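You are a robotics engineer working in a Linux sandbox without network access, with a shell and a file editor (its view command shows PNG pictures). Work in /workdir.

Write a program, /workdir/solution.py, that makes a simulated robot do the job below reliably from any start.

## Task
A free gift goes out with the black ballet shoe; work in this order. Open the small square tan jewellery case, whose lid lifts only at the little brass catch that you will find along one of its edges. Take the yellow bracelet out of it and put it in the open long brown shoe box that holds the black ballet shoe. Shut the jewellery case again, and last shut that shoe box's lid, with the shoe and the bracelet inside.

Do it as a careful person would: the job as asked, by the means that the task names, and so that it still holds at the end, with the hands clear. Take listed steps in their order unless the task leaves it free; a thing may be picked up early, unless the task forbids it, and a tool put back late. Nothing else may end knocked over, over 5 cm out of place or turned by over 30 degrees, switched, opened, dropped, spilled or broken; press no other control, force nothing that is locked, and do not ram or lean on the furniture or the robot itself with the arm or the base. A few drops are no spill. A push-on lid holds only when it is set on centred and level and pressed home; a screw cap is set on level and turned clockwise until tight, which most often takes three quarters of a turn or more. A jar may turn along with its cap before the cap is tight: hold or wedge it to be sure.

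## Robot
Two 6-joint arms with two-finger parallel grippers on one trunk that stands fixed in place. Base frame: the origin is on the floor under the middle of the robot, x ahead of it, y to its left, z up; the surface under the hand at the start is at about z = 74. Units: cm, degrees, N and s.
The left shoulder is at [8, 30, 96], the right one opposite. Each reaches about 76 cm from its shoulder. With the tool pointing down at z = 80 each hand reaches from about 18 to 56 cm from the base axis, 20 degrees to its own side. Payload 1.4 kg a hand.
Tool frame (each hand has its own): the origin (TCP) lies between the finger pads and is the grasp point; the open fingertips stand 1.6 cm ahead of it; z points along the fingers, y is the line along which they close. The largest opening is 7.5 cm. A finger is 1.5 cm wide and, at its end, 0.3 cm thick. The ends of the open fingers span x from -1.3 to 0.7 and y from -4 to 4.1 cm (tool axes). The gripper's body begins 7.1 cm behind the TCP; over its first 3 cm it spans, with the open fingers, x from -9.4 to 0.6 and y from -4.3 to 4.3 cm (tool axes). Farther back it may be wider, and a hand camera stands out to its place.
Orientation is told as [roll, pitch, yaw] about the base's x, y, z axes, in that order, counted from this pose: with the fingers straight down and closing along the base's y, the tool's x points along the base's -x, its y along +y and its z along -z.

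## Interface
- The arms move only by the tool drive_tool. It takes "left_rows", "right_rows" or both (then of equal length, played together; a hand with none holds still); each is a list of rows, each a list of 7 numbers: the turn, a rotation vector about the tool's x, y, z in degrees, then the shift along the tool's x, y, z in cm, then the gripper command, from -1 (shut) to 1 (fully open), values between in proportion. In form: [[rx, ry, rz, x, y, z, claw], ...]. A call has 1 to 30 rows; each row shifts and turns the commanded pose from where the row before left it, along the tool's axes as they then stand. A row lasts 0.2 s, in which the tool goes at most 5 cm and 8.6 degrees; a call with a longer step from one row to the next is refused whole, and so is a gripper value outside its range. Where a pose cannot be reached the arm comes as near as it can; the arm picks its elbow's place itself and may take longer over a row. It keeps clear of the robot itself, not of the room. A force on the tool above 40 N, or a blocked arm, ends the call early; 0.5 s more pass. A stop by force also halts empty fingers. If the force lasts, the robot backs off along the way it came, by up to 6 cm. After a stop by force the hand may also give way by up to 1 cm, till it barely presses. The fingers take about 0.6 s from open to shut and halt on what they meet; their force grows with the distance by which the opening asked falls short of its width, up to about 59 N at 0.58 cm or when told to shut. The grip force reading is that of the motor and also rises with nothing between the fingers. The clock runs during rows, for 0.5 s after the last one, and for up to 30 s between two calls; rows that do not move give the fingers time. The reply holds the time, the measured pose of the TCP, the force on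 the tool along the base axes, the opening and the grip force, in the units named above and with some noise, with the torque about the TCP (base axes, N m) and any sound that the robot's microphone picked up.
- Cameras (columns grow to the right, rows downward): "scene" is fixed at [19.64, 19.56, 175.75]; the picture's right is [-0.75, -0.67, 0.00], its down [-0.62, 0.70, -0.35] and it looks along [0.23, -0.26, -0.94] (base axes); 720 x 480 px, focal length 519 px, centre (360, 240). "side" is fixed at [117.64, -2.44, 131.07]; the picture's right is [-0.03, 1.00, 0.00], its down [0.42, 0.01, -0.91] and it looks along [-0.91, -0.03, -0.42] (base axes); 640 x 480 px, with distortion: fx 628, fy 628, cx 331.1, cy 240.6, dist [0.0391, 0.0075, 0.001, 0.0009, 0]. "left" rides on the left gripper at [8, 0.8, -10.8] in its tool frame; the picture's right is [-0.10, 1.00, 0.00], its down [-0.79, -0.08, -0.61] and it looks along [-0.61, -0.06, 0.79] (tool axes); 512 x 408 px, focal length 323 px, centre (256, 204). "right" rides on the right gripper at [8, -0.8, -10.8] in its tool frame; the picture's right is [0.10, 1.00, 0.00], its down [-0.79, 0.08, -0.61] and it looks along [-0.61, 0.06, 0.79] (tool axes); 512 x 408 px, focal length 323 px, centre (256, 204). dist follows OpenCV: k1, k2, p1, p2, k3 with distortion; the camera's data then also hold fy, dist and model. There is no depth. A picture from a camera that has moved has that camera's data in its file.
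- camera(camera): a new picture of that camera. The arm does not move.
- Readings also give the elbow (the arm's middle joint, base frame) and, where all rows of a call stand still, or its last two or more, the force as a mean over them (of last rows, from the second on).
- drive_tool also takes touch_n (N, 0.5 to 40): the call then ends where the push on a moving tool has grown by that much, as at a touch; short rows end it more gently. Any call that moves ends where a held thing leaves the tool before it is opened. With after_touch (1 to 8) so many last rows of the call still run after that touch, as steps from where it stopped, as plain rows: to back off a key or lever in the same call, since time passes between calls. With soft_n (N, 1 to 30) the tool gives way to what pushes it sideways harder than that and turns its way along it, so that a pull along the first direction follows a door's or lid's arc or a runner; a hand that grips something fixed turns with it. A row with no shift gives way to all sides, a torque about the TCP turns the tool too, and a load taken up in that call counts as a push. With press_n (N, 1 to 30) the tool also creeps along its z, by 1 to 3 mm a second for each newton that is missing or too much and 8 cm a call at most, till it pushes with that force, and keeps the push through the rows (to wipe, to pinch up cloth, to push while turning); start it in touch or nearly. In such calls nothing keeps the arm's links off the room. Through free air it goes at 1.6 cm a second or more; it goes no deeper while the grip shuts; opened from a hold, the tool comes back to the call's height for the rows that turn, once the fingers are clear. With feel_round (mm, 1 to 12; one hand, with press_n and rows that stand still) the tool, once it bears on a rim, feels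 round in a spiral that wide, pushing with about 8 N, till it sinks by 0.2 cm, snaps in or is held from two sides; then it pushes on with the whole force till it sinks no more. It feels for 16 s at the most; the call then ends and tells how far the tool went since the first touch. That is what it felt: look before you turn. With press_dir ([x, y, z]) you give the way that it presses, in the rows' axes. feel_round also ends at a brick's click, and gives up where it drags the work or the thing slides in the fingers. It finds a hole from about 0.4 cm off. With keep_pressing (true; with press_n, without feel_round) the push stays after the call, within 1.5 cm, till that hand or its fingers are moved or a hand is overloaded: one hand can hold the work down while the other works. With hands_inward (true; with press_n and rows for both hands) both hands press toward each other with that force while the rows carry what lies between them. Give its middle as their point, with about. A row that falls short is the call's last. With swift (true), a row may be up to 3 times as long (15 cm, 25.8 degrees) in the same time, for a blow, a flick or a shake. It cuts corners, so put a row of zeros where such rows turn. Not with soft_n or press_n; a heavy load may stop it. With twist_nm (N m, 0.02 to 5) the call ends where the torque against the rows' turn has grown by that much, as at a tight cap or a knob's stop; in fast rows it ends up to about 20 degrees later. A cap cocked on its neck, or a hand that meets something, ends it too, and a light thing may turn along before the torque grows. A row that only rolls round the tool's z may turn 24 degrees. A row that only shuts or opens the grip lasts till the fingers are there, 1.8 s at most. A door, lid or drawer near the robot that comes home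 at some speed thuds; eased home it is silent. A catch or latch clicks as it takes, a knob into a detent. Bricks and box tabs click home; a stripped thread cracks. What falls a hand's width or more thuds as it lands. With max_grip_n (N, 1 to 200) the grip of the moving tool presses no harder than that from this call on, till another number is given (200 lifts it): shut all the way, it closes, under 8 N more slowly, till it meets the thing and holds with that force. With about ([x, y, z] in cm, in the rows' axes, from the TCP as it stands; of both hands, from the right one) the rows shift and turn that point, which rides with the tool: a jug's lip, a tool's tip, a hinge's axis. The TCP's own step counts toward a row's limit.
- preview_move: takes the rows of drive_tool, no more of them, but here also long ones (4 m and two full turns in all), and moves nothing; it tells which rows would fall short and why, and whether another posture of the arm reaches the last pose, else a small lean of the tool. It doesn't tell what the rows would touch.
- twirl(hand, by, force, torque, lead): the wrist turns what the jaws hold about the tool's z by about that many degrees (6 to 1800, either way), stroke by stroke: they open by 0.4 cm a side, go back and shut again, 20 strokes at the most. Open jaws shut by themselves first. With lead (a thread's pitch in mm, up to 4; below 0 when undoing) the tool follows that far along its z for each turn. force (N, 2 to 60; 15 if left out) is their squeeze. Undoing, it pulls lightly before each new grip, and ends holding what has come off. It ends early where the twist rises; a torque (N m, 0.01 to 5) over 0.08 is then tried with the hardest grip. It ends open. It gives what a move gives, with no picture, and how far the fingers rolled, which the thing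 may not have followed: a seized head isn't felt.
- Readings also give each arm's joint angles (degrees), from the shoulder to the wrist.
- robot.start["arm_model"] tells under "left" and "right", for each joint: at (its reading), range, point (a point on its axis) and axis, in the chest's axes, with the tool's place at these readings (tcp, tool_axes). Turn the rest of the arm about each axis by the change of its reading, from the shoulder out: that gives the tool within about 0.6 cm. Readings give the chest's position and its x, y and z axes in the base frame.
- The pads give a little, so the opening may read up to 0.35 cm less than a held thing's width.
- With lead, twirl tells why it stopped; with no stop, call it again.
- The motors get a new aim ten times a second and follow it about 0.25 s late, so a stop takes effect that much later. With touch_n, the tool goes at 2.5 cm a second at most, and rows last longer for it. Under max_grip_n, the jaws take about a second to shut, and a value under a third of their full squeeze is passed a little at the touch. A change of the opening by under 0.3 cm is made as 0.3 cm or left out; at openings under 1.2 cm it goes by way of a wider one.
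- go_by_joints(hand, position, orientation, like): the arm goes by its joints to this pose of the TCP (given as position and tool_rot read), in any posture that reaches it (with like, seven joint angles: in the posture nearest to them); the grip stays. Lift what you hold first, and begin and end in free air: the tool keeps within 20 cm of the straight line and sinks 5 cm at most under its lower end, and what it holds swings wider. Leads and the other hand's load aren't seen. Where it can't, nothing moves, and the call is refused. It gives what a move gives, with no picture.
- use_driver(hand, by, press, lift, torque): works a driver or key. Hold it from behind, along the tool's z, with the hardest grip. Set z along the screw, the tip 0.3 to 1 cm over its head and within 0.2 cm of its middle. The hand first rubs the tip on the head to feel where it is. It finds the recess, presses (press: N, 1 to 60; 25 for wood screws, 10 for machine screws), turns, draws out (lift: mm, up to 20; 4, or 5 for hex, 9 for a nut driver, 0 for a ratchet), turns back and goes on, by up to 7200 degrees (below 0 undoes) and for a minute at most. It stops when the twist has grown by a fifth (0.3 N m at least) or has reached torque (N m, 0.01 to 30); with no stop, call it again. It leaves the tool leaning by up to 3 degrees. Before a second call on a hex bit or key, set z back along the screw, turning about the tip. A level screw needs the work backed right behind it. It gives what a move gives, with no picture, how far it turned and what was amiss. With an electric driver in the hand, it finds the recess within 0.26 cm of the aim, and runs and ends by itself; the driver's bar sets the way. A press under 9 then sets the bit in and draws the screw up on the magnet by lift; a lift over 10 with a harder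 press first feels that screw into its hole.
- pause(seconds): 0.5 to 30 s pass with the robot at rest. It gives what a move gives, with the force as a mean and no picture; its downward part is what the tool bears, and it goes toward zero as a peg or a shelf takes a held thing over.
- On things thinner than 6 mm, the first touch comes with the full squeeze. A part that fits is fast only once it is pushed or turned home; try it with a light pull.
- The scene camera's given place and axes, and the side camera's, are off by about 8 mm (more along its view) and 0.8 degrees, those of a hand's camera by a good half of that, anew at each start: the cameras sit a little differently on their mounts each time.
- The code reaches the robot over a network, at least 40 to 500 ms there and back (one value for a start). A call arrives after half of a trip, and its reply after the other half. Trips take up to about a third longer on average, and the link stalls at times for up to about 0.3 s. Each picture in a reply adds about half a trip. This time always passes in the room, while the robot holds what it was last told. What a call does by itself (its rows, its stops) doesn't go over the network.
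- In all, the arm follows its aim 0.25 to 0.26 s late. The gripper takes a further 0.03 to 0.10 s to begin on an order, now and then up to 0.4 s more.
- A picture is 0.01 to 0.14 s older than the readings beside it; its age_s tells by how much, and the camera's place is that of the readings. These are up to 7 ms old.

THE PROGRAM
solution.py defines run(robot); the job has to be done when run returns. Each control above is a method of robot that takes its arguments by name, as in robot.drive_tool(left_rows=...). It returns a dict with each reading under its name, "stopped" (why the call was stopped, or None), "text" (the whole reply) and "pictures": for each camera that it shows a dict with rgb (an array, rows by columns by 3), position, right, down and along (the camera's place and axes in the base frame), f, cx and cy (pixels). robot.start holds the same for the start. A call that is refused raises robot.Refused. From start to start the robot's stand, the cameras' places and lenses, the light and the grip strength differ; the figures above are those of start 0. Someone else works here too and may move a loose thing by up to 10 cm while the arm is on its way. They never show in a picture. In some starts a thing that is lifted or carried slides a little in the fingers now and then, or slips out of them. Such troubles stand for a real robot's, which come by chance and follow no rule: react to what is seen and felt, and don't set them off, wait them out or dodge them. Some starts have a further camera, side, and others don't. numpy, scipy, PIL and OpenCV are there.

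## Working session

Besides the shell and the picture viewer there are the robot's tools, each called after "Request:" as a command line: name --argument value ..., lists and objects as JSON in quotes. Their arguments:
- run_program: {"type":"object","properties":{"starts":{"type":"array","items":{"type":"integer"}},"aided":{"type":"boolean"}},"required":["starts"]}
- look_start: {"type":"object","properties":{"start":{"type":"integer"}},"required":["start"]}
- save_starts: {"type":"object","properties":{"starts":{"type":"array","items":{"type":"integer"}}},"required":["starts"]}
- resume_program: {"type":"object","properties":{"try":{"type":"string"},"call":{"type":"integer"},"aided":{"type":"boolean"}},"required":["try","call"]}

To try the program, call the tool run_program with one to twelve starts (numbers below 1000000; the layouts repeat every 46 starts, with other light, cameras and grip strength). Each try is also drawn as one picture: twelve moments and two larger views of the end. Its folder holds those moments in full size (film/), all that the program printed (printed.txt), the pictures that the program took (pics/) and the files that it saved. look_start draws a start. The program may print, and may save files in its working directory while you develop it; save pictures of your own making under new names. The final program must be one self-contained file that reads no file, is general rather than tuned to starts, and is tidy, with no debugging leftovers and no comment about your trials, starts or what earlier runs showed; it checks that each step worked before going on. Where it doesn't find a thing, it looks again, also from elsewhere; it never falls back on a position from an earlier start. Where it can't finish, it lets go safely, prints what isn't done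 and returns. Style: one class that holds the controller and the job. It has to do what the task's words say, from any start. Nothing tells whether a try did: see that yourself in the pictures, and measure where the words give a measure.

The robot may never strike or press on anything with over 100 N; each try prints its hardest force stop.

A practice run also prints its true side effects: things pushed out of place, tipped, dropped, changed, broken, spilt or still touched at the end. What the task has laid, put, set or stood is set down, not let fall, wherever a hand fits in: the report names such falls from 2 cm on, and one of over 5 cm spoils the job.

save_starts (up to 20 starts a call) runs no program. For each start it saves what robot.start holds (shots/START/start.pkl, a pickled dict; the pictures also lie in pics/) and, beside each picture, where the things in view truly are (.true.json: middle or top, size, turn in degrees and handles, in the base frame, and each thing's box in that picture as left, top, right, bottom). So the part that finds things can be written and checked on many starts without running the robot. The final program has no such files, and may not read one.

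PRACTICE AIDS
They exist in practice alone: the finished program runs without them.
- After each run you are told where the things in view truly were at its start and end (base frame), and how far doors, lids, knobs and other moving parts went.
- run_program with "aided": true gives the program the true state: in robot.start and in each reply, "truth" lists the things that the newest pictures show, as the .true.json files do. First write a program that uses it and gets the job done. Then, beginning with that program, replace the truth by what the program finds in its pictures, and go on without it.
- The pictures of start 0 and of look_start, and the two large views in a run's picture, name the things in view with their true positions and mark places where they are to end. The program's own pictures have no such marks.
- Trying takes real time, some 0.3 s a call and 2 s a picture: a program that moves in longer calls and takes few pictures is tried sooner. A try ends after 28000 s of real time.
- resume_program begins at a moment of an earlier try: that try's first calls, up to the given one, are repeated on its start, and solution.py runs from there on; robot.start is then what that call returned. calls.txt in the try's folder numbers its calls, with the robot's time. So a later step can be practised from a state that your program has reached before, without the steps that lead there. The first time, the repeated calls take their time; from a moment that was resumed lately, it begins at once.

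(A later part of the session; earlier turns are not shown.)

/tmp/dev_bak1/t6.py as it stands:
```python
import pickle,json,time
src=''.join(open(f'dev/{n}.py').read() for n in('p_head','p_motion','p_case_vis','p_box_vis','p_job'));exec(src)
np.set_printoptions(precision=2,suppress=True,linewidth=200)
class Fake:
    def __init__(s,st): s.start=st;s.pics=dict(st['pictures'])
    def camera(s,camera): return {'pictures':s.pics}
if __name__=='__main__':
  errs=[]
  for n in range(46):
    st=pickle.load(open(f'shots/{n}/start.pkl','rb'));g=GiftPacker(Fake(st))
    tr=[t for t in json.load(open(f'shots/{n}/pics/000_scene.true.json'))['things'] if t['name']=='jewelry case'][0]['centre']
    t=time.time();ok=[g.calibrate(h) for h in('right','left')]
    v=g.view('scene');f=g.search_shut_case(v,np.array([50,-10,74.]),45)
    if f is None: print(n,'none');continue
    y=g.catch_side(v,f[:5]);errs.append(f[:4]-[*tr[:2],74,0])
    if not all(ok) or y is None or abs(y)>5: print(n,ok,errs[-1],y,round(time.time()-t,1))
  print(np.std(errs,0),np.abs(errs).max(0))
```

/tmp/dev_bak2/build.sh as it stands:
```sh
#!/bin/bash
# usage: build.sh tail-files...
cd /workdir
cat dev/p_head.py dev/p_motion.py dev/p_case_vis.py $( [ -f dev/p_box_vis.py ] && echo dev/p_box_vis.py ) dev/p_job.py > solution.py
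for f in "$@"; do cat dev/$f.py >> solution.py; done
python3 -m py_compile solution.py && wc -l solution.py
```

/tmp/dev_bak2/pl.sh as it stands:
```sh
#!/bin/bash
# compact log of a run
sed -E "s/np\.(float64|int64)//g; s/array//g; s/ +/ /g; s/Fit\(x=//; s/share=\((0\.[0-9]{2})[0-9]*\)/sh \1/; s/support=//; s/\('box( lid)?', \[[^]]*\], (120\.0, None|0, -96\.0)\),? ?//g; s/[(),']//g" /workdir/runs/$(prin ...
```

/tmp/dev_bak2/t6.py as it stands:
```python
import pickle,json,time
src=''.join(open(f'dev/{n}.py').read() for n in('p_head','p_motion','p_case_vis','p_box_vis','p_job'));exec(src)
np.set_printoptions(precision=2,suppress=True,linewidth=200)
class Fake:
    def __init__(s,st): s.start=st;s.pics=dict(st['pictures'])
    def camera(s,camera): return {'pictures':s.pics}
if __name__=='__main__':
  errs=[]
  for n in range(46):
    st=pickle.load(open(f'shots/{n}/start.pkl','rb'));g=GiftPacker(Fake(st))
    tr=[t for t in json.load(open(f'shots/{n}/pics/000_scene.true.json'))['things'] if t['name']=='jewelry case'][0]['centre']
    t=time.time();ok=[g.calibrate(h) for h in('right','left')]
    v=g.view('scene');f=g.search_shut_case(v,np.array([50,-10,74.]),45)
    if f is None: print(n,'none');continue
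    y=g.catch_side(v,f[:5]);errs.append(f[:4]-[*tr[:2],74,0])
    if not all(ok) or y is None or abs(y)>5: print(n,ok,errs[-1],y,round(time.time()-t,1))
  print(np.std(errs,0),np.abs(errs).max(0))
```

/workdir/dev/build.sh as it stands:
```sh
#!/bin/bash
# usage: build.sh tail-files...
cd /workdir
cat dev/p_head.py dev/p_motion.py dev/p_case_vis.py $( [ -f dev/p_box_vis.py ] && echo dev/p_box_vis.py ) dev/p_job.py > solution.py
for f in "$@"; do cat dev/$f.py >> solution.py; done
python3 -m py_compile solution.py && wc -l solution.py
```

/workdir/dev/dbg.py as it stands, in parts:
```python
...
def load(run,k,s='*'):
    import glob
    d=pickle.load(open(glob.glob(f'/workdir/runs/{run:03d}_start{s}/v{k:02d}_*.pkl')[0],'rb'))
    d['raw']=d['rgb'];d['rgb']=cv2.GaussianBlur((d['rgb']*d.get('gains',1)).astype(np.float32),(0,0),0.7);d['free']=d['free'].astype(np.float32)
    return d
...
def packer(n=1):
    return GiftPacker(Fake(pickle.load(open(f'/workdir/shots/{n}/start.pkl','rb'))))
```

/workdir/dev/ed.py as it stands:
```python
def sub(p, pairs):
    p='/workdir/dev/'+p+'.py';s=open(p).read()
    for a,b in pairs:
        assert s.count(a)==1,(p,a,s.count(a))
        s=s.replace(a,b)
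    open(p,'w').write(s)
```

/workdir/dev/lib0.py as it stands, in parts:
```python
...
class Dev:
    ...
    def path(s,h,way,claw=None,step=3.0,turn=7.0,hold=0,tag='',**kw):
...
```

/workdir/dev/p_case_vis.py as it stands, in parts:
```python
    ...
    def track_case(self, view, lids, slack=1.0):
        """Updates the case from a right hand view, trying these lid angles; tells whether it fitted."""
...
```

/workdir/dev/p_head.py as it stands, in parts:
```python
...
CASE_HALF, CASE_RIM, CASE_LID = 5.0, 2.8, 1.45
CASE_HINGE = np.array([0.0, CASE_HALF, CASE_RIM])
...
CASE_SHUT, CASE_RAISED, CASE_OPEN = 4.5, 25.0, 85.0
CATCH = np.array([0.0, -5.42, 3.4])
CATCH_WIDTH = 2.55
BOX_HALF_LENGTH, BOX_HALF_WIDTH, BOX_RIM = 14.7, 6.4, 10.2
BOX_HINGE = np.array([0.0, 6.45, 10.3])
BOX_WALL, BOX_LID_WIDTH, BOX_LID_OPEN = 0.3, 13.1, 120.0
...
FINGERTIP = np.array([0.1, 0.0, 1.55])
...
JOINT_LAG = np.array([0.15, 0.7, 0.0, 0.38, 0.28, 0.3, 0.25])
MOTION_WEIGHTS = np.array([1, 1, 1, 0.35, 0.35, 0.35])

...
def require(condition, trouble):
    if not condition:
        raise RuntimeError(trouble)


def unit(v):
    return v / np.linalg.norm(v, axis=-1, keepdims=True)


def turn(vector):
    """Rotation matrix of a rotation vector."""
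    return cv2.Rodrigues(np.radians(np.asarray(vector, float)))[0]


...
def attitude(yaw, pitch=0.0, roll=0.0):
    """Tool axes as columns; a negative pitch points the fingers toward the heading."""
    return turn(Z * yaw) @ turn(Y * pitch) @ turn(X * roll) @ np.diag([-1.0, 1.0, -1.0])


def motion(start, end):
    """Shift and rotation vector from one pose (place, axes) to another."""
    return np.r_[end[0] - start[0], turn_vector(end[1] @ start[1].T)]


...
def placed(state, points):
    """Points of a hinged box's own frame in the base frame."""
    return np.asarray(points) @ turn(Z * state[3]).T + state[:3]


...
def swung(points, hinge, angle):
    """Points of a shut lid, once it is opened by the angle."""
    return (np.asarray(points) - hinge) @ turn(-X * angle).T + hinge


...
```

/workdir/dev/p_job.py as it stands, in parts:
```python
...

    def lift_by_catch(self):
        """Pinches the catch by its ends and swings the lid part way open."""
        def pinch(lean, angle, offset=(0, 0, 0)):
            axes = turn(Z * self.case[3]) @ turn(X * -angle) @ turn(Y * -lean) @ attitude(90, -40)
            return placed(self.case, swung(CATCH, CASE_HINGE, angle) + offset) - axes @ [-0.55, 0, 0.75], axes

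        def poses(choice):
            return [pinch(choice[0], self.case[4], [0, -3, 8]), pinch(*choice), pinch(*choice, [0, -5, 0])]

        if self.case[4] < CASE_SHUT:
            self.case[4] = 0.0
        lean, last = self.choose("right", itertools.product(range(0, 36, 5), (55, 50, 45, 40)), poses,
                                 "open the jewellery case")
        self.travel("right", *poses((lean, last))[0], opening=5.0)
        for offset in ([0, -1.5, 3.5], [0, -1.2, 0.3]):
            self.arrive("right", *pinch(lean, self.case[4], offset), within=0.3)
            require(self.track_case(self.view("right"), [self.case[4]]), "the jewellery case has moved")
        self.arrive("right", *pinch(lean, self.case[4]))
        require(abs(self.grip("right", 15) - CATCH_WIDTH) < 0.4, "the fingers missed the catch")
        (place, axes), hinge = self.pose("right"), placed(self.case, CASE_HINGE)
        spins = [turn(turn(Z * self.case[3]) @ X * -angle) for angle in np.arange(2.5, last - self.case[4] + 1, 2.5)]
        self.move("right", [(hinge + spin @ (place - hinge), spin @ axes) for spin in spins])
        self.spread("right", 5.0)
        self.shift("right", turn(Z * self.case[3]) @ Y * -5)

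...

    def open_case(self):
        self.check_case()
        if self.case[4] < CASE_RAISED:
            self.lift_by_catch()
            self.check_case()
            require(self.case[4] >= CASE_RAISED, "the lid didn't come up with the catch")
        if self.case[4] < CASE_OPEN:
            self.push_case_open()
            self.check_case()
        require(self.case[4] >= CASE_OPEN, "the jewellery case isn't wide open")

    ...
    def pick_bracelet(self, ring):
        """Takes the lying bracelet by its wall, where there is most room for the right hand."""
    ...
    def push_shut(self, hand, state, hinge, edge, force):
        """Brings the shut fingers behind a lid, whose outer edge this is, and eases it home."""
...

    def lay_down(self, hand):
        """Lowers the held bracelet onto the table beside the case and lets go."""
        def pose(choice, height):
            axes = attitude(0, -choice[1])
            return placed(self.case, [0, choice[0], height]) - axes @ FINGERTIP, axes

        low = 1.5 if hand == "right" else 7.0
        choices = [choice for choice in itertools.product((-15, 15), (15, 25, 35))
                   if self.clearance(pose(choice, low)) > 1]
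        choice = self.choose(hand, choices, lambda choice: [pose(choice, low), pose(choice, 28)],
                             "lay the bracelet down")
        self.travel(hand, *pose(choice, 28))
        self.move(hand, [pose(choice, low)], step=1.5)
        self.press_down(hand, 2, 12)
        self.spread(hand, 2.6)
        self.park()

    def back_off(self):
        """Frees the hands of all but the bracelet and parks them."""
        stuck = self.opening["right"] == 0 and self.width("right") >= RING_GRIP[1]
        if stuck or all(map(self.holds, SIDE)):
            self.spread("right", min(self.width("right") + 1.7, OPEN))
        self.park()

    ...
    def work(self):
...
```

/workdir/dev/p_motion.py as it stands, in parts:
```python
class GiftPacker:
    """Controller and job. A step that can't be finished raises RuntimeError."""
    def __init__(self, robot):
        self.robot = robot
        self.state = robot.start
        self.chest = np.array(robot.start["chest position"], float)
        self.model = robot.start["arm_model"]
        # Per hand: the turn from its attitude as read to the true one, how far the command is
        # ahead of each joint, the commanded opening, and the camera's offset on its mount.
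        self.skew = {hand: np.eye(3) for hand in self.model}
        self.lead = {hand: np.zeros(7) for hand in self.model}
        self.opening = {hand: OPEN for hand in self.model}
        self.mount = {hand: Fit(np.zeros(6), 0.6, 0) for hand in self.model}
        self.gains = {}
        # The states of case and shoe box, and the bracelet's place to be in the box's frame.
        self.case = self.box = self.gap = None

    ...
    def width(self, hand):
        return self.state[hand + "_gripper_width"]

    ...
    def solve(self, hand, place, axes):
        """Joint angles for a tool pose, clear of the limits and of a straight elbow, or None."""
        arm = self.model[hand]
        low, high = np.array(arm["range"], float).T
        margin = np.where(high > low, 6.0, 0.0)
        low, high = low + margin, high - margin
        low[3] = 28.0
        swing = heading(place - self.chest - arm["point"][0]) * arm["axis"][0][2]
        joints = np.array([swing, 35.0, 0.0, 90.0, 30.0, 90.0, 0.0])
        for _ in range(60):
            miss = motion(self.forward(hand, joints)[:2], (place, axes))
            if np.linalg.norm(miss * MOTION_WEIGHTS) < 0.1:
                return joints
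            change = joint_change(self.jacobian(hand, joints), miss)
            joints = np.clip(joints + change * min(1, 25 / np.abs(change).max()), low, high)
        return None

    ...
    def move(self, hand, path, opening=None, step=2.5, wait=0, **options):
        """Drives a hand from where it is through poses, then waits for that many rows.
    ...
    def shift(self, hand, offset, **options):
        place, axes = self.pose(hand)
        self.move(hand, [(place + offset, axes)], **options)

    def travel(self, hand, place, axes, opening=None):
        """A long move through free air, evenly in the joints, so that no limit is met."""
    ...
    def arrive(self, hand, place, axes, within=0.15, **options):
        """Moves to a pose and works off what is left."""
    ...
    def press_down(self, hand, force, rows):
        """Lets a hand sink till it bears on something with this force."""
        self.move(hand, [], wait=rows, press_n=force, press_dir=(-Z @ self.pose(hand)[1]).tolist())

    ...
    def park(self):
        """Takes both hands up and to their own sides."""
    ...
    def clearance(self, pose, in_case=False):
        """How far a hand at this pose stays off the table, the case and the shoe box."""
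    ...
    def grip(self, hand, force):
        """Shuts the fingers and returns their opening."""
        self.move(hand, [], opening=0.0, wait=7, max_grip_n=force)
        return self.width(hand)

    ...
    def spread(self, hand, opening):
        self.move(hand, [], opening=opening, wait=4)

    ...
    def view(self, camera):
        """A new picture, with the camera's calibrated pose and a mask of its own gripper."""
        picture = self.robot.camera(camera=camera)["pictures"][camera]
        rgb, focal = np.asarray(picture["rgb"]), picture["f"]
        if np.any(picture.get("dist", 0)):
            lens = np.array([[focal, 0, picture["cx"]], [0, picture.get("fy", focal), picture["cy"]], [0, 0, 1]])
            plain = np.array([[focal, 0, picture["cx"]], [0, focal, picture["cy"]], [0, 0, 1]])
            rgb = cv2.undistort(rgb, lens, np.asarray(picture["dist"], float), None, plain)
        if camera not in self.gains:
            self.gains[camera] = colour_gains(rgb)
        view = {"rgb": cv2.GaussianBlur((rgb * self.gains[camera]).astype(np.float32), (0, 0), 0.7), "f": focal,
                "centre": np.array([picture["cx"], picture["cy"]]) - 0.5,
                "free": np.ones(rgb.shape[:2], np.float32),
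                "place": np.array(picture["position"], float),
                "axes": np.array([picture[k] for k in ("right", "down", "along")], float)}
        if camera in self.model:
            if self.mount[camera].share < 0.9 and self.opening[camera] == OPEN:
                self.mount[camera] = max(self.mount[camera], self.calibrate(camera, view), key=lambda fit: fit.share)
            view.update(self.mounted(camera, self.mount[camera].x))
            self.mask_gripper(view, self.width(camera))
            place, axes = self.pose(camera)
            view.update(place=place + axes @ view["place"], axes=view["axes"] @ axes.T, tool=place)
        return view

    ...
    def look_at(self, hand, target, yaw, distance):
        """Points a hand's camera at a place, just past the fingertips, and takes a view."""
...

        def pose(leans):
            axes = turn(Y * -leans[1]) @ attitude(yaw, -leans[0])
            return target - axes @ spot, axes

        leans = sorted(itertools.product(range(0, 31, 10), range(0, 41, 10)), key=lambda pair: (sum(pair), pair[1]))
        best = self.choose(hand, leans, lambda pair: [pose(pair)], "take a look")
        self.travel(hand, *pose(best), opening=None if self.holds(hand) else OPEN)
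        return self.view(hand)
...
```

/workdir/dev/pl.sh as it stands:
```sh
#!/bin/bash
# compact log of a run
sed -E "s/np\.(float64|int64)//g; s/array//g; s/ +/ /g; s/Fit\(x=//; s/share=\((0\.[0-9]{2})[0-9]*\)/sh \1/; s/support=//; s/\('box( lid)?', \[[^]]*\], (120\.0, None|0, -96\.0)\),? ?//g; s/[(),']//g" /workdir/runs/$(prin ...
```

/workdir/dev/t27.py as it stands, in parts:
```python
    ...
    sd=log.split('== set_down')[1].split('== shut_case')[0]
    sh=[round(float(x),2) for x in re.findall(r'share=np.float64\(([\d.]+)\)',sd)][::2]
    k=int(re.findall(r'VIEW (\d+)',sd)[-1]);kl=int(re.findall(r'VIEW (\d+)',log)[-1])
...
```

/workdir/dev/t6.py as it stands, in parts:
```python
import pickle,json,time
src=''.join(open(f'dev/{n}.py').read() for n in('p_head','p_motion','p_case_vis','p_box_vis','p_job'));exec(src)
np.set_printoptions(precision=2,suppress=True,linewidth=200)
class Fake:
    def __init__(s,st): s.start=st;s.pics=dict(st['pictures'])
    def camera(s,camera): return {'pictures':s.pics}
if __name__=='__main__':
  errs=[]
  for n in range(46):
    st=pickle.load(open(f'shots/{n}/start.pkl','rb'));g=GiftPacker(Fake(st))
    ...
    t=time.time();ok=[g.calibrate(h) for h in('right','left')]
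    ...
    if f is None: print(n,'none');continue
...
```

```bash
cd /workdir/dev; python3 - <<'E'
from ed import sub
sub('p_head',[('''HAND_BALLS = np.array([[-1.5, -2.2, -8.5, 2.5], [-1.5, 2.2, -8.5, 2.5], [-7, -2.2, -8.5, 2.5],
                       [-7, 2.2, -8.5, 2.5], [8, 0, -11.5, 2.8], [3.5, 0, -12, 2.5],
                       [-4.4, 0, -14, 4.5], [-4.4, 0, -20, 4.5], [-4.4, 0, -26, 4.5]])''','''HAND_BALLS = np.array([[-1.5, -2.2, -8.5, 3], [-1.5, 2.2, -8.5, 3], [-7, -2.2, -8.5, 3],
                       [-7, 2.2, -8.5, 3], [8, 0, -11.5, 3.2], [3.5, 0, -12, 3],
                       [-4.4, 0, -14, 5], [-4.4, 0, -20, 5], [-4.4, 0, -26, 5]])''')])
sub('p_job',[('abs(choice[0]) / 200 + choice[1] / 50','abs(choice[0] + 40) / 200 + choice[1] / 50')])
E
cd ..; cat > dev/t30.py <<'E'
exec(open('/workdir/dev/t6.py').read().split("if __name__")[0]);exec(open('/workdir/dev/dbg.py').read())
from multiprocessing import Pool
class Got(Exception): pass
class P(GiftPacker):
    def choose(s,*a):
        raise Got(super().choose(*a))
    def check_box(s): pass
    def measure_held(s,m,a):
        return np.array([0,2.9,1.]),attitude(0,-10).T
def one(a):
    c,dx,dy,yaw=a
    g=P(Fake(pickle.load(open('shots/1/start.pkl','rb'))));out=[]
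    g.box=np.array([c[0]-6.1,c[1]+36.2,74,174,121.]);g.gap=np.array([-8,4,.3])
    for lid,f in ((0,lambda:g.look_at('right',g.case[:3]+Z*2.8,yaw+90,30)),(0,g.lift_by_catch),(45,g.push_case_open),(95,lambda:g.pick_bracelet(g.case[:3]+Z*.8)),
                  (95,lambda:g.push_shut("right", g.case, CASE_HINGE, np.array([0, -CASE_HALF, CASE_RIM + CASE_LID]), 15)))+(((0,g.hand_over),(0,g.set_down),(0,g.look_at_box),(0,lambda:g.push_shut("left", g.box, BOX_HINGE, BOX_HINGE + [3, -BOX_LID_WIDTH, 0.2], 6)),(95,lambda:g.lay_down('right')),(95,lambda:g.lay_down('left'))) if (dx,dy,yaw)==(0,0,0) else ()):
        g.case=np.array([c[0]+dx,c[1]+dy,74,yaw,lid],float)
        try: f()
        except Got as e: out.append(e.args[0])
        except RuntimeError: out.append(None)
    return a,out
if __name__=='__main__':
    A=[(c,0,0,0) for c in ((53,-25),(48,-20),(53,-15),(53,-20))]
    A+=[(c,dx,dy,yaw) for c in ((53,-25),(53,-15),(48,-20)) for dx,dy in ((10,0),(7,7),(7,-7),(0,10),(0,-10),(-10,0)) for yaw in (-30,0,30)]
    for a,o in Pool(2).map(one,A):
        if a[1:]==(0,0,0) or None in o or a[3]==0: print(a,o)
E
time python3 dev/t30.py
```

```text
((53, -25), 0, 0, 0) [(0, 10), (5, 55), None, (-40, 15), 10, (5, -45, 30), 20, (20, 0), 15, (-15, 25), None]
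((48, -20), 0, 0, 0) [(0, 0), (0, 55), 0, (-40, 15), 10, (5, -45, 30), 10, (20, 0), 10, (-15, 25), None]
((53, -15), 0, 0, 0) [(0, 10), (0, 45), 0, (-40, 15), 15, (5, -45, 30), 15, (20, 0), 10, (-15, 25), None]
((53, -20), 0, 0, 0) [(0, 10), (0, 50), 5, (-40, 15), 10, (5, -45, 30), 15, (20, 0), 10, (-15, 25), None]
((53, -25), 10, 0, 0) [(0, 20), (20, 55), None, (-30, 20), 30]
((53, -25), 10, 0, 30) [None, None, None, (0, 20), 35]
((53, -25), 7, 7, 0) [(0, 10), (15, 50), 15, (-40, 15), 30]
((53, -25), 7, 7, 30) [(0, 20), None, None, (-10, 15), 25]
((53, -25), 7, -7, 0) [(0, 10), None, None, (-40, 15), 20]
((53, -25), 7, -7, 30) [None, None, None, (-10, 15), 30]
((53, -25), 0, 10, 0) [(0, 10), (0, 45), 0, (-40, 15), 15]
((53, -25), 0, 10, 30) [(0, 10), None, None, (-10, 15), 15]
((53, -25), 0, -10, 0) [(0, 10), None, None, (-40, 15), 10]
((53, -25), 0, -10, 30) [None, None, None, (-10, 15), 15]
((53, -25), -10, 0, 0) [(0, 0), None, None, (-40, 15), 10]
((53, -25), -10, 0, 30) [(0, 10), None, None, (-10, 15), 10]
((53, -15), 10, 0, -30) [(10, 10), (30, 40), 0, (-50, 35), None]
((53, -15), 10, 0, 0) [(0, 20), (20, 40), 20, (-30, 25), 35]
((53, -15), 10, 0, 30) [(0, 20), None, None, (0, 25), 35]
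((53, -15), 7, 7, -30) [(20, 0), (30, 40), 0, (30, 25), None]
((53, -15), 7, 7, 0) [(0, 20), (20, 40), 5, (-30, 25), 40]
((53, -15), 7, 7, 30) [(0, 20), None, None, (0, 20), 30]
((53, -15), 7, -7, 0) [(0, 10), (10, 45), 20, (-40, 15), 25]
((53, -15), 7, -7, 30) [(0, 10), None, None, (-10, 15), 25]
((53, -15), 0, 10, -30) [(10, 0), (15, 40), 0, (-40, 15), None]
((53, -15), 0, 10, 0) [(0, 10), (10, 40), 0, (-40, 15), 30]
((53, -15), 0, 10, 30) [(0, 10), None, None, (-10, 15), 20]
((53, -15), 0, -10, 0) [(0, 10), (5, 55), None, (-40, 15), 10]
((53, -15), 0, -10, 30) [None, None, None, (-10, 15), 10]
((53, -15), -10, 0, 0) [(0, 0), (0, 55), 0, (-40, 15), 10]
((53, -15), -10, 0, 30) [(0, 0), None, None, (-10, 15), 10]
((48, -20), 10, 0, 0) [(0, 10), (5, 40), 10, (-40, 15), 20]
((48, -20), 10, 0, 30) [(0, 10), None, None, (-10, 15), 20]
((48, -20), 7, 7, 0) [(0, 10), (5, 45), 0, (-40, 15), 20]
((48, -20), 7, 7, 30) [(0, 10), None, None, (-10, 15), 20]
((48, -20), 7, -7, 0) [(0, 10), (10, 55), None, (-40, 15), 10]
((48, -20), 7, -7, 30) [None, None, None, (-10, 15), 15]
((48, -20), 0, 10, 0) [(10, 0), (0, 50), 0, (-40, 15), 10]
((48, -20), 0, 10, 30) [(0, 10), None, None, (-10, 15), 10]
((48, -20), 0, -10, 0) [(0, 0), None, None, (-40, 15), 10]
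((48, -20), 0, -10, 30) [None, None, None, (-10, 15), 10]
((48, -20), -10, 0, 0) [(0, 0), (0, 55), None, (-40, 15), 10]
((48, -20), -10, 0, 30) [(0, 0), None, None, (-10, 15), 10]
real	0m20.100s
user	0m36.856s
sys	0m0.079s
```

```bash
cd /workdir; cat > dev/t31.py <<'E'
exec(open('/workdir/dev/t6.py').read().split("if __name__")[0].replace(";exec(src)",";src=src.replace('high > low, 6.0','high > low, -40.0');exec(src)"))
g=packer()
def pinch(lean, angle, offset=(0, 0, 0),pitch=40):
    axes = turn(Z * g.case[3]) @ turn(X * -angle) @ turn(Y * -lean) @ attitude(90, -pitch)
    return placed(g.case, swung(CATCH, CASE_HINGE, angle) + offset) - axes @ [-0.55, 0, 0.75], axes
def touch(lean, angle, offset=(0, 0, 0),twist=0):
    axes = turn(Z * g.case[3]) @ turn(Y * -lean) @ attitude(90-twist, -55)
    edge = swung([0, -CASE_HALF, CASE_RIM], CASE_HINGE, angle)
    return placed(g.case, edge + offset) - axes @ [-1.5, 0, 0], axes
np.set_printoptions(precision=0)
for c in ((53,-25,0),(53,-35,0),(43,-25,0),(53,-20,30)):
    g.case=np.array([c[0],c[1],74,c[2],0.]);print(c)
    for lean in (0,20):
        print(' pinch',lean,*[g.solve('right',*p) for p in (pinch(lean,0),pinch(lean,0,[0,-3,8]),pinch(lean,45),pinch(lean,0,[0,-3,8],25))])
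        print(' touch',lean,*[g.solve('right',*p) for p in (touch(lean,45,[0,-5,3]),touch(lean,98),touch(lean,45,[0,-5,3],25))])
E
python3 dev/t31.py
```

```text
Traceback (most recent call last):
  File "/workdir/dev/t31.py", line 2, in <module>
    g=packer()
      ^^^^^^
NameError: name 'packer' is not defined
```

```bash
cd /workdir; sed -i "2i exec(open('/workdir/dev/dbg.py').read())" dev/t31.py; python3 dev/t31.py
```

```text
(53, -25, 0)
 pinch 0 [ -10.   61.    0.   62.   66.   51. -103.] [ -14.   59.    0.   48.   85.   51. -108.] [ 10.  52.   0.  58.  70.  95. -80.] [  -9.   52.    0.   56.   76.   65. -100.]
 touch 0 [ -17.   69.    0.   35.   98.   38. -117.] [ -1.  51.   0.  67.  62.  35. -91.] [-17.  41.   0.  86.  42.  36. -76.]
 pinch 20 [ -12.   46.    0.   94.   30.   47. -105.] [ -16.   39.    0.   85.   49.   46. -110.] [ 11.  35.   0.  91.  40.  96. -94.] [ -10.   33.    0.   93.   39.   62. -101.]
 touch 20 [ -18.   49.    0.   73.   65.   33. -122.] [ -1.  38.   0.  94.  29.  35. -91.] [-19.  33.   0. 108.   7.  30. -75.]
(53, -35, 0)
 pinch 0 [ -22.   75.    0.   34.   87.   53. -117.] None [ -2.  50.   0.  63.  67.  95. -92.] [ -20.   66.    0.   30.   93.   67. -112.]
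 touch 0 None [ -13.   62.    0.   48.   87.   37. -111.] [-29.  55.   0.  60.  70.  35. -96.]
 pinch 20 [ -24.   54.    0.   77.   50.   46. -122.] [ -27.   52.    0.   63.   71.   46. -127.] [  -3.   34.    0.   93.   38.   92. -107.] [ -23.   41.    0.   79.   52.   59. -115.]
 touch 20 [ -29.   70.    0.   34.   99.   36. -141.] [ -14.   45.    0.   80.   55.   33. -114.] [ -31.   45.    0.   85.   41.   25. -100.]
(43, -25, 0)
 pinch 0 [ -13.   41.    0.  100.   49.   51. -107.] [ -17.   35.    0.   90.   69.   52. -112.] [ 13.  29.   0.  98.  54.  95. -77.] [ -11.   29.    0.   95.   61.   65. -102.]
 touch 0 [ -21.   42.    0.   85.   80.   40. -123.] [ -1.  30.   0. 104.  47.  35. -91.] [-22.  24.   0. 113.  39.  35. -85.]
 pinch 20 [ -15.   31.    0.  122.   20.   46. -110.] [ -20.   22.    0.  113.   44.   46. -117.] [ 14.  16.   0. 119.  30.  97. -91.] [ -13.   14.    0.  120.   32.   61. -104.]
 touch 20 [ -23.   32.    0.  103.   60.   34. -131.] [ -1.  20.   0. 123.  18.  35. -91.] [-25.  19.   0. 130.  10.  27. -86.]
(53, -20, 30)
 pinch 0 None None [  16.   50.    0.   63.   66.   95. -104.] None
 touch 0 None None None
 pinch 20 [  -5.   68.    0.   51.   73.   47. -137.] None [  13.   34.    0.   92.   38.   89. -120.] [  -4.   52.    0.   58.   68.   58. -128.]
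 touch 20 None [   4.   57.    0.   60.   82.   35. -136.] [ -12.   65.    0.   46.   82.   26. -125.]
```

```bash
cd /workdir/dev; python3 - <<'E'
from ed import sub
sub('p_head',[('''MOTION_WEIGHTS =''','''JOINT_MARGIN = np.array([3.0, 3.0, 0.0, 26.0, 6.0, 3.0, 3.0])
MOTION_WEIGHTS =''')])
sub('p_motion',[('''        low, high = np.array(arm["range"], float).T
        margin = np.where(high > low, 6.0, 0.0)
        low, high = low + margin, high - margin
        low[3] = 28.0
''','''        low, high = np.array(arm["range"], float).T + [JOINT_MARGIN, -JOINT_MARGIN]
'''),
('''        def pose(leans):
            axes = turn(Y * -leans[1]) @ attitude(yaw, -leans[0])
            return target - axes @ spot, axes

        leans = sorted(itertools.product(range(0, 31, 10), range(0, 41, 10)), key=lambda pair: (sum(pair), pair[1]))
        best = self.choose(hand, leans, lambda pair: [pose(pair)], "take a look")
''','''        def pose(angles):
            lean, pitch, twist = angles
            axes = turn(Y * -lean) @ attitude(yaw - np.sign(yaw) * twist, -pitch)
            return target - axes @ spot, axes

        best = self.choose(hand, least_first(range(0, 41, 10), range(0, 31, 10), (0, 25, 50)),
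                           lambda angles: [pose(angles)], "take a look")
''')])
sub('p_head',[('''def unit(v):''','''def least_first(*angles):
    """All combinations of these angles, ordered by their sum."""
    return sorted(itertools.product(*angles), key=sum)


def unit(v):''')])
s=open('p_job.py').read()
a=s.index('    def lift_by_catch');b=s.index('    def open_case')
s=s[:a]+'''    def facing_case(self, leans, pitch, lid=0.0):
        """Tool axes that point at the case's front, leant and twisted for the arm's reach."""
        lean, twist = leans
        return turn(Z * self.case[3]) @ turn(X * -lid) @ turn(Y * -lean) @ attitude(90 - twist, -pitch)

    def lift_by_catch(self):
        """Pinches the catch by its ends and swings the lid part way open."""
        def pinch(leans, angle, offset=(0, 0, 0)):
            axes = self.facing_case(leans, 40, angle)
            return placed(self.case, swung(CATCH, CASE_HINGE, angle) + offset) - axes @ [-0.55, 0, 0.75], axes

        def poses(choice):
            return [pinch(choice[0], self.case[4], [0, -2, 7]), pinch(*choice), pinch(*choice, [0, -5, 0])]

        if self.case[4] < CASE_SHUT:
            self.case[4] = 0.0
        choices = itertools.product(least_first(range(0, 36, 5), (0, 6, 12, 18)), (55, 50, 45, 40))
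        leans, last = self.choose("right", choices, poses, "open the jewellery case")
        self.travel("right", *poses((leans, last))[0], opening=5.0)
        for offset in ([0, -1.5, 3.5], [0, -1.2, 0.3]):
            self.arrive("right", *pinch(leans, self.case[4], offset), within=0.3)
            require(self.track_case(self.view("right"), [self.case[4]]), "the jewellery case has moved")
        self.arrive("right", *pinch(leans, self.case[4]))
        require(abs(self.grip("right", 15) - CATCH_WIDTH) < 0.4, "the fingers missed the catch")
        (place, axes), hinge = self.pose("right"), placed(self.case, CASE_HINGE)
        spins = [turn(turn(Z * self.case[3]) @ X * -angle) for angle in np.arange(2.5, last - self.case[4] + 1, 2.5)]
        self.move("right", [(hinge + spin @ (place - hinge), spin @ axes) for spin in spins])
        self.spread("right", 5.0)
        self.shift("right", turn(Z * self.case[3]) @ Y * -5)

    def push_case_open(self):
        """Pushes the raised lid upright, at its catch, with the slanted edge of the shut fingers."""
        def touch(leans, angle, offset=(0, 0, 0)):
            axes = self.facing_case(leans, 55)
            edge = swung([0, -CASE_HALF, CASE_RIM], CASE_HINGE, angle)
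            return placed(self.case, edge + offset) - axes @ [-1.5, 0, 0], axes

        def poses(leans):
            return [touch(leans, lid, [0, -5, 3]), touch(leans, 98), touch(leans, 97, [0, -5, 3])]

        lid = self.case[4]
        leans = self.choose("right", least_first(range(0, 41, 5), range(0, 51, 10)), poses, "open the jewellery case")
        self.grip("right", 200)
        self.travel("right", *touch(leans, lid, [0, -5, 3]))
        self.move("right", [touch(leans, lid, [0, -2, -0.7])])
        self.move("right", [touch(leans, angle) for angle in np.arange(lid, 99, 3.0)], step=0.7)
        self.move("right", [touch(leans, 97, [0, -5, 3])])

'''+s[b:]
a=s.index('    def lay_down');b=s.index('    def back_off')
s=s[:a]+'''    def lay_down(self, hand):
        """Lowers the held bracelet onto the table beside the case and lets go."""
        def pose(choice, height):
            aside, yaw, lean = choice
            axes = attitude(yaw, -lean)
            return self.case[:3] + [-4, aside, height] - axes @ FINGERTIP, axes

        low = 1.5 if hand == "right" else 7.0
        choices = [choice for choice in itertools.product((-16, 15), (0, -25), (15, 25, 35))
                   if self.clearance(pose(choice, low)) > 0.5]
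        choice = self.choose(hand, choices, lambda choice: [pose(choice, low), pose(choice, low + 22)],
                             "lay the bracelet down")
        self.travel(hand, *pose(choice, low + 22))
        self.move(hand, [pose(choice, low)], step=1.5)
        self.press_down(hand, 2, 12)
        self.spread(hand, 2.6)
        self.park()

'''+s[b:]
open('p_job.py','w').write(s)
E
cd ..; sed -i 's/for yaw in (-30,0,30)/for yaw in (-15,0,15)/' dev/t30.py; time python3 dev/t30.py
```

```text
((53, -25), 0, 0, 0) [(10, 0, 0), ((0, 0), 55), (0, 10), (-40, 15), 10, (5, -45, 30), 20, (0, 20, 0), 15, (-16, 0, 15), None]
((48, -20), 0, 0, 0) [(0, 0, 0), ((0, 0), 55), (0, 0), (-40, 15), 10, (5, -45, 30), 10, (0, 20, 0), 10, (-16, 0, 15), None]
((53, -15), 0, 0, 0) [(10, 0, 0), ((0, 0), 45), (0, 0), (-40, 15), 15, (5, -45, 30), 15, (0, 20, 0), 10, (-16, 0, 15), None]
((53, -20), 0, 0, 0) [(10, 0, 0), ((0, 0), 50), (5, 0), (-40, 15), 10, (5, -45, 30), 15, (0, 20, 0), 10, (-16, 0, 15), None]
((53, -25), 10, 0, 0) [(20, 0, 0), ((20, 0), 55), (5, 20), (-30, 20), 30]
((53, -25), 7, 7, 0) [(10, 0, 0), ((15, 0), 50), (0, 10), (-40, 15), 30]
((53, -25), 7, -7, 0) [(10, 0, 0), ((15, 6), 55), (0, 30), (-40, 15), 20]
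((53, -25), 0, 10, 0) [(10, 0, 0), ((0, 0), 45), (0, 0), (-40, 15), 15]
((53, -25), 0, -10, 0) [(10, 0, 0), ((5, 12), 55), (5, 20), (-40, 15), 10]
((53, -25), 0, -10, 15) [(10, 0, 0), None, (0, 40), (-30, 10), 10]
((53, -25), -10, 0, 0) [(0, 0, 0), ((0, 0), 55), (0, 10), (-40, 15), 10]
((53, -15), 10, 0, 0) [(20, 0, 0), ((20, 0), 40), (5, 10), (-30, 25), 35]
((53, -15), 7, 7, 0) [(20, 0, 0), ((20, 0), 40), (5, 0), (-30, 25), 40]
((53, -15), 7, -7, 0) [(10, 0, 0), ((10, 0), 45), (5, 10), (-40, 15), 25]
((53, -15), 0, 10, 0) [(10, 0, 0), ((10, 0), 40), (0, 0), (-40, 15), 30]
((53, -15), 0, -10, 0) [(10, 0, 0), ((0, 0), 55), (0, 10), (-40, 15), 10]
((53, -15), -10, 0, 0) [(0, 0, 0), ((0, 0), 55), (0, 0), (-40, 15), 10]
((48, -20), 10, 0, 0) [(10, 0, 0), ((5, 0), 40), (0, 10), (-40, 15), 20]
((48, -20), 7, 7, 0) [(10, 0, 0), ((5, 0), 45), (0, 0), (-40, 15), 20]
((48, -20), 7, -7, 0) [(10, 0, 0), ((5, 0), 55), (5, 10), (-40, 15), 10]
((48, -20), 0, 10, 0) [(0, 10, 0), ((0, 0), 50), (0, 0), (-40, 15), 10]
((48, -20), 0, -10, 0) [(0, 0, 0), ((0, 6), 55), (0, 20), (-40, 15), 10]
((48, -20), -10, 0, 0) [(0, 0, 0), ((0, 0), 55), (0, 10), (-40, 15), 10]
real	0m21.113s
user	0m41.379s
sys	0m0.116s
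```

```bash
cd /workdir; cat > dev/t32.py <<'E'
exec(open('/workdir/dev/t6.py').read().split("if __name__")[0]);exec(open('/workdir/dev/dbg.py').read())
g=packer()
for c in ((53,-25),(48,-20),(53,-15)):
  g.case=np.array([*c,74,0,95.]);g.box=np.array([c[0]-6.1,c[1]+36.2,74,174,121.])
  for aside in (13,15):
    for yaw in (0,-25,-45):
      o=[]
      for lean in (15,25,35):
        axes=attitude(yaw,-lean)
        P=[(g.case[:3]+[-4,aside,h]-axes@FINGERTIP,axes) for h in (7,29)]
        o.append((round(g.clearance(P[0]),1),[int(g.solve('left',*p) is not None) for p in P]))
      print(c,aside,yaw,str(o).replace('np.float64',''))
E
python3 dev/t32.py
```

```text
(53, -25) 13 0 [((1.8), [0, 0]), ((1.4), [0, 0]), ((0.8), [1, 0])]
(53, -25) 13 -25 [((1.8), [0, 0]), ((1.4), [0, 0]), ((1.0), [1, 0])]
(53, -25) 13 -45 [((0.8), [0, 0]), ((0.8), [0, 0]), ((-0.4), [1, 0])]
(53, -25) 15 0 [((0.6), [0, 0]), ((0.6), [0, 0]), ((1.2), [1, 0])]
(53, -25) 15 -25 [((0.7), [0, 0]), ((0.0), [1, 0]), ((-0.7), [1, 0])]
(53, -25) 15 -45 [((-0.9), [0, 0]), ((-0.8), [1, 0]), ((-1.8), [1, 0])]
(48, -20) 13 0 [((1.8), [1, 0]), ((1.4), [1, 0]), ((0.8), [1, 0])]
(48, -20) 13 -25 [((1.8), [1, 0]), ((1.4), [1, 0]), ((1.0), [1, 1])]
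(48, -20) 13 -45 [((0.8), [1, 0]), ((0.8), [1, 0]), ((-0.4), [1, 1])]
(48, -20) 15 0 [((0.6), [1, 0]), ((0.6), [1, 0]), ((1.2), [1, 0])]
(48, -20) 15 -25 [((0.7), [1, 0]), ((0.0), [1, 0]), ((-0.7), [1, 1])]
(48, -20) 15 -45 [((-0.9), [1, 0]), ((-0.8), [1, 0]), ((-1.8), [1, 1])]
(53, -15) 13 0 [((1.8), [1, 0]), ((1.4), [1, 0]), ((0.8), [1, 0])]
(53, -15) 13 -25 [((1.8), [1, 0]), ((1.4), [1, 0]), ((1.0), [1, 1])]
(53, -15) 13 -45 [((0.8), [1, 0]), ((0.8), [1, 0]), ((-0.4), [1, 1])]
(53, -15) 15 0 [((0.6), [1, 0]), ((0.6), [1, 0]), ((1.2), [1, 0])]
(53, -15) 15 -25 [((0.7), [1, 0]), ((0.0), [1, 0]), ((-0.7), [1, 1])]
(53, -15) 15 -45 [((-0.9), [1, 0]), ((-0.8), [1, 0]), ((-1.8), [1, 1])]
```

```bash
cd /workdir/dev; python3 - <<'E'
s=open('p_job.py').read()
a=s.index('    def lay_down');b=s.index('    def back_off')
s=s[:a]+'''    def lay_down(self, hand):
        """Lowers the held bracelet till it rests, beside the case or in the shoe box, and lets go."""
        def pose(lean, height):
            axes = attitude(0, -lean)
            return spot + Z * height - axes @ FINGERTIP, axes

        spot = self.case[:3] + [-4, -16, 0] if hand == "right" else placed(self.box, [0, 0, BOX_RIM])
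        lean = self.choose(hand, range(15, 46, 5), lambda lean: [pose(lean, 0), pose(lean, 15)], "lay the bracelet down")
        self.travel(hand, *pose(lean, 15))
        for _ in range(3):
            self.press_down(hand, 2, 25)
        self.spread(hand, 2.6)
        self.park()

'''+s[b:]
s=s.replace('''lambda lean: [pose(lean, 0), pose(lean, 15)], "lay the bracelet down")''','''lambda lean: [pose(lean, 0), pose(lean, 15)], "let go safely")''')
open('p_job.py','w').write(s)
E
cat > p_dev.py <<'E'


import pickle, sys, os, traceback
np.set_printoptions(precision=2, suppress=True, linewidth=200)


class Spy:
    def __init__(s, robot):
        s.r, s.start, s.Refused, s.truth, s.n = robot, robot.start, robot.Refused, robot.start.get("truth"), 0

    def __getattr__(s, name):
        def call(**kw):
            out = getattr(s.r, name)(**kw)
            s.n += 1
            s.last = out
            if out.get("truth"):
                s.truth = out["truth"]
            if name != "camera":
                extra = [x[:150] for x in out["text"].split("\n") if not x.startswith(("left_", "right_", "time", "chest", "stops so far")) and "joints allow" not in x]
                if extra:
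                    print("    TEXT", extra)
            return out
        return call


class Dev(GiftPacker):
    hooks = []

    def __init__(s, robot):
        super().__init__(Spy(robot))
        s.k = 0
        s.insettle = False
        s.stack = []
        s.count = {}

    def event(s, what):
        """hooks: (step, what, nth time, function)"""
        key = (s.stack[-1] if s.stack else "", what)
        s.count[key] = s.count.get(key, 0) + 1
        for step, w, n, f in s.hooks:
            if (step, w) == key and n == s.count[key]:
                print("!! HOOK", key, n)
                s.stack.append("hook")
                try:
                    f(s)
                finally:
                    s.stack.pop()

    def arrive(s, hand, place, axes, *a, **kw):
        s.event("arrive")
        s.insettle = True
        n = s.robot.n
        try:
            super().arrive(hand, place, axes, *a, **kw)
        finally:
            s.insettle = False
            print(f"  #{s.robot.n} arrive {hand[0]} x{s.robot.n - n}", s.pose(hand)[0], "err", s.pose(hand)[0] - place, "w", s.width(hand))

    def move(s, hand, path, *a, **kw):
        if not s.insettle:
            s.event("move")
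        goal = path[-1] if len(path) else s.pose(hand)
        try:
            super().move(hand, path, *a, **kw)
        finally:
            e = motion(goal, s.pose(hand))
            if not s.insettle or np.linalg.norm(e[:3]) > 1:
                print(f"  #{s.robot.n} t{s.state['time']} {'PRESS ' if 'press_n' in kw else ''}{hand[0]}", s.pose(hand)[0].round(1), "err", e[:3].round(1), round(np.linalg.norm(e[3:]), 1),
                      "F", np.round(s.state[hand + "_ft_force"]), "w", s.width(hand), s.state[hand + "_grasp_force"], s.state["stopped"] or "")

    def view(s, camera):
        s.event("view")
        v = super().view(camera)
        s.k += 1
        d = dict(v, rgb=np.asarray(s.robot.last["pictures"][camera]["rgb"]), gains=s.gains[camera], gap=s.gap, free=v["free"].astype(np.uint8), camera=camera,
                 truth=s.robot.last.get("truth"), case=None if s.case is None else s.case.copy(), step=list(s.stack),
                 box=None if s.box is None else s.box.copy(), poses={h: s.pose(h) for h in s.model}, skew=dict(s.skew))
        pickle.dump(d, open(f"v{s.k:02d}_{camera}.pkl", "wb"))
        tr = [(t["name"].replace("jewelry ", "").replace("long shoe ", ""), t["centre"], t.get("now", t.get("tilt")), t.get("yaw"))
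              for t in s.robot.last.get("truth") or [] if t["name"].startswith(("jewelry", "brac", "long")) and "centre" in t]
        print(f" VIEW {s.k} #{s.robot.n} {camera}", tr)
        return v

    def attempt(s, action):
        def wrapped():
            try:
                action()
            except (RuntimeError, s.robot.Refused) as e:
                print(f"t{s.state['time']} {action.__name__}: {str(e)[:90]}", file=sys.real)
                raise
        return super().attempt(wrapped)


def logged(name):
    def method(s, *a, **kw):
        if name in STEPS:
            print("==", name)
            s.stack.append(name)
        try:
            out = getattr(GiftPacker, name)(*(a if isinstance(GiftPacker.__dict__[name], staticmethod) else (s, *a)), **kw)
        finally:
            if name in STEPS:
                s.stack.pop()
        if name not in STEPS or out is not None:
            print("  ->", name, str(out).replace("\n", ""))
        return out
    method.__name__ = name
    return method


STEPS = ("find_case", "check_case", "lift_by_catch", "push_case_open", "pick_bracelet", "hand_over", "find_box", "set_down", "shut_case",
         "shut_box", "push_shut", "find_on_table", "check_box", "bracelet_in_box", "lay_down", "back_off", "park", "open_case", "move_bracelet")
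for n in STEPS + ("calibrate", "fit_case", "catch_side", "track_case", "track_box", "search_ring", "fit_box", "widest_gap", "choose",
                  "fit_ring", "measure_held", "fit_offered_ring", "shows_gold", "shows_shoe"):
    setattr(Dev, n, logged(n))


def run(robot):
    sys.real, sys.stdout = sys.stdout, open("log.txt", "w")
    g = Dev(robot)
    start = STARTS.get(tuple(np.round(robot.start["pictures"]["scene"]["position"], 1)))
    g.hooks = SCENES.get(start, [])
    try:
        g.work()
    except Exception:
        traceback.print_exc(file=sys.stdout)
        print("CRASHED", traceback.format_exc().splitlines()[-1], file=sys.real)
    sys.stdout.close(); sys.stdout = sys.real
    print(open("log.txt").read().splitlines()[-1][:100])


def slip(hand):
    def f(s):
        s.move(hand, [], opening=3.5, wait=4)
        s.move(hand, [], opening=0.0, wait=6)
    return f


def fool(what, *by):
    def f(s):
        getattr(s, what)[:len(by)] += by
    return f


SCENES = {}
E
python3 - <<'E'
import pickle,numpy as np
m={tuple(float(x) for x in np.round(pickle.load(open(f'/workdir/shots/{n}/start.pkl','rb'))['pictures']['scene']['position'],1)):n for n in range(46)}
print(len(m))
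open('/workdir/dev/p_dev.py','a').write('STARTS = '+repr(m)+'\n')
E
cat > key.sh <<'E'
#!/bin/bash
# key lines of each start of a run
for d in /workdir/runs/$(printf %03d $1)_start*; do s=${d##*start}; echo "## $s"
/workdir/dev/pl.sh $1 $s | grep -E "PRESS|Trouble|HOOK|out of reach|False|ring None|^Done|^Not" | sed -E 's/^ *#[0-9]+ t[0-9.]+ PRESS (.) \[[^]]*\] err \[[^]]* ([^] ]+) ?\] [0-9.]+ F \[[^]]* ([^] ]+) ?\].*/\1 dz\2 F\3/' | cut -c1-70 | tr '\n' '|'; echo
/workdir/dev/pl.sh $1 $s | grep -o "bracelet \[[^]]*\] [0-9]*" | uniq | tail -2 | tr '\n' '|'
/workdir/dev/pl.sh $1 $s | grep -oE " w (0\.[3-9]|1\.[0-3])[0-9]*" | uniq | tr -d '\nw'; echo
done
E
cd ..; dev/build.sh p_dev
```

```text
46
1316 solution.py
```

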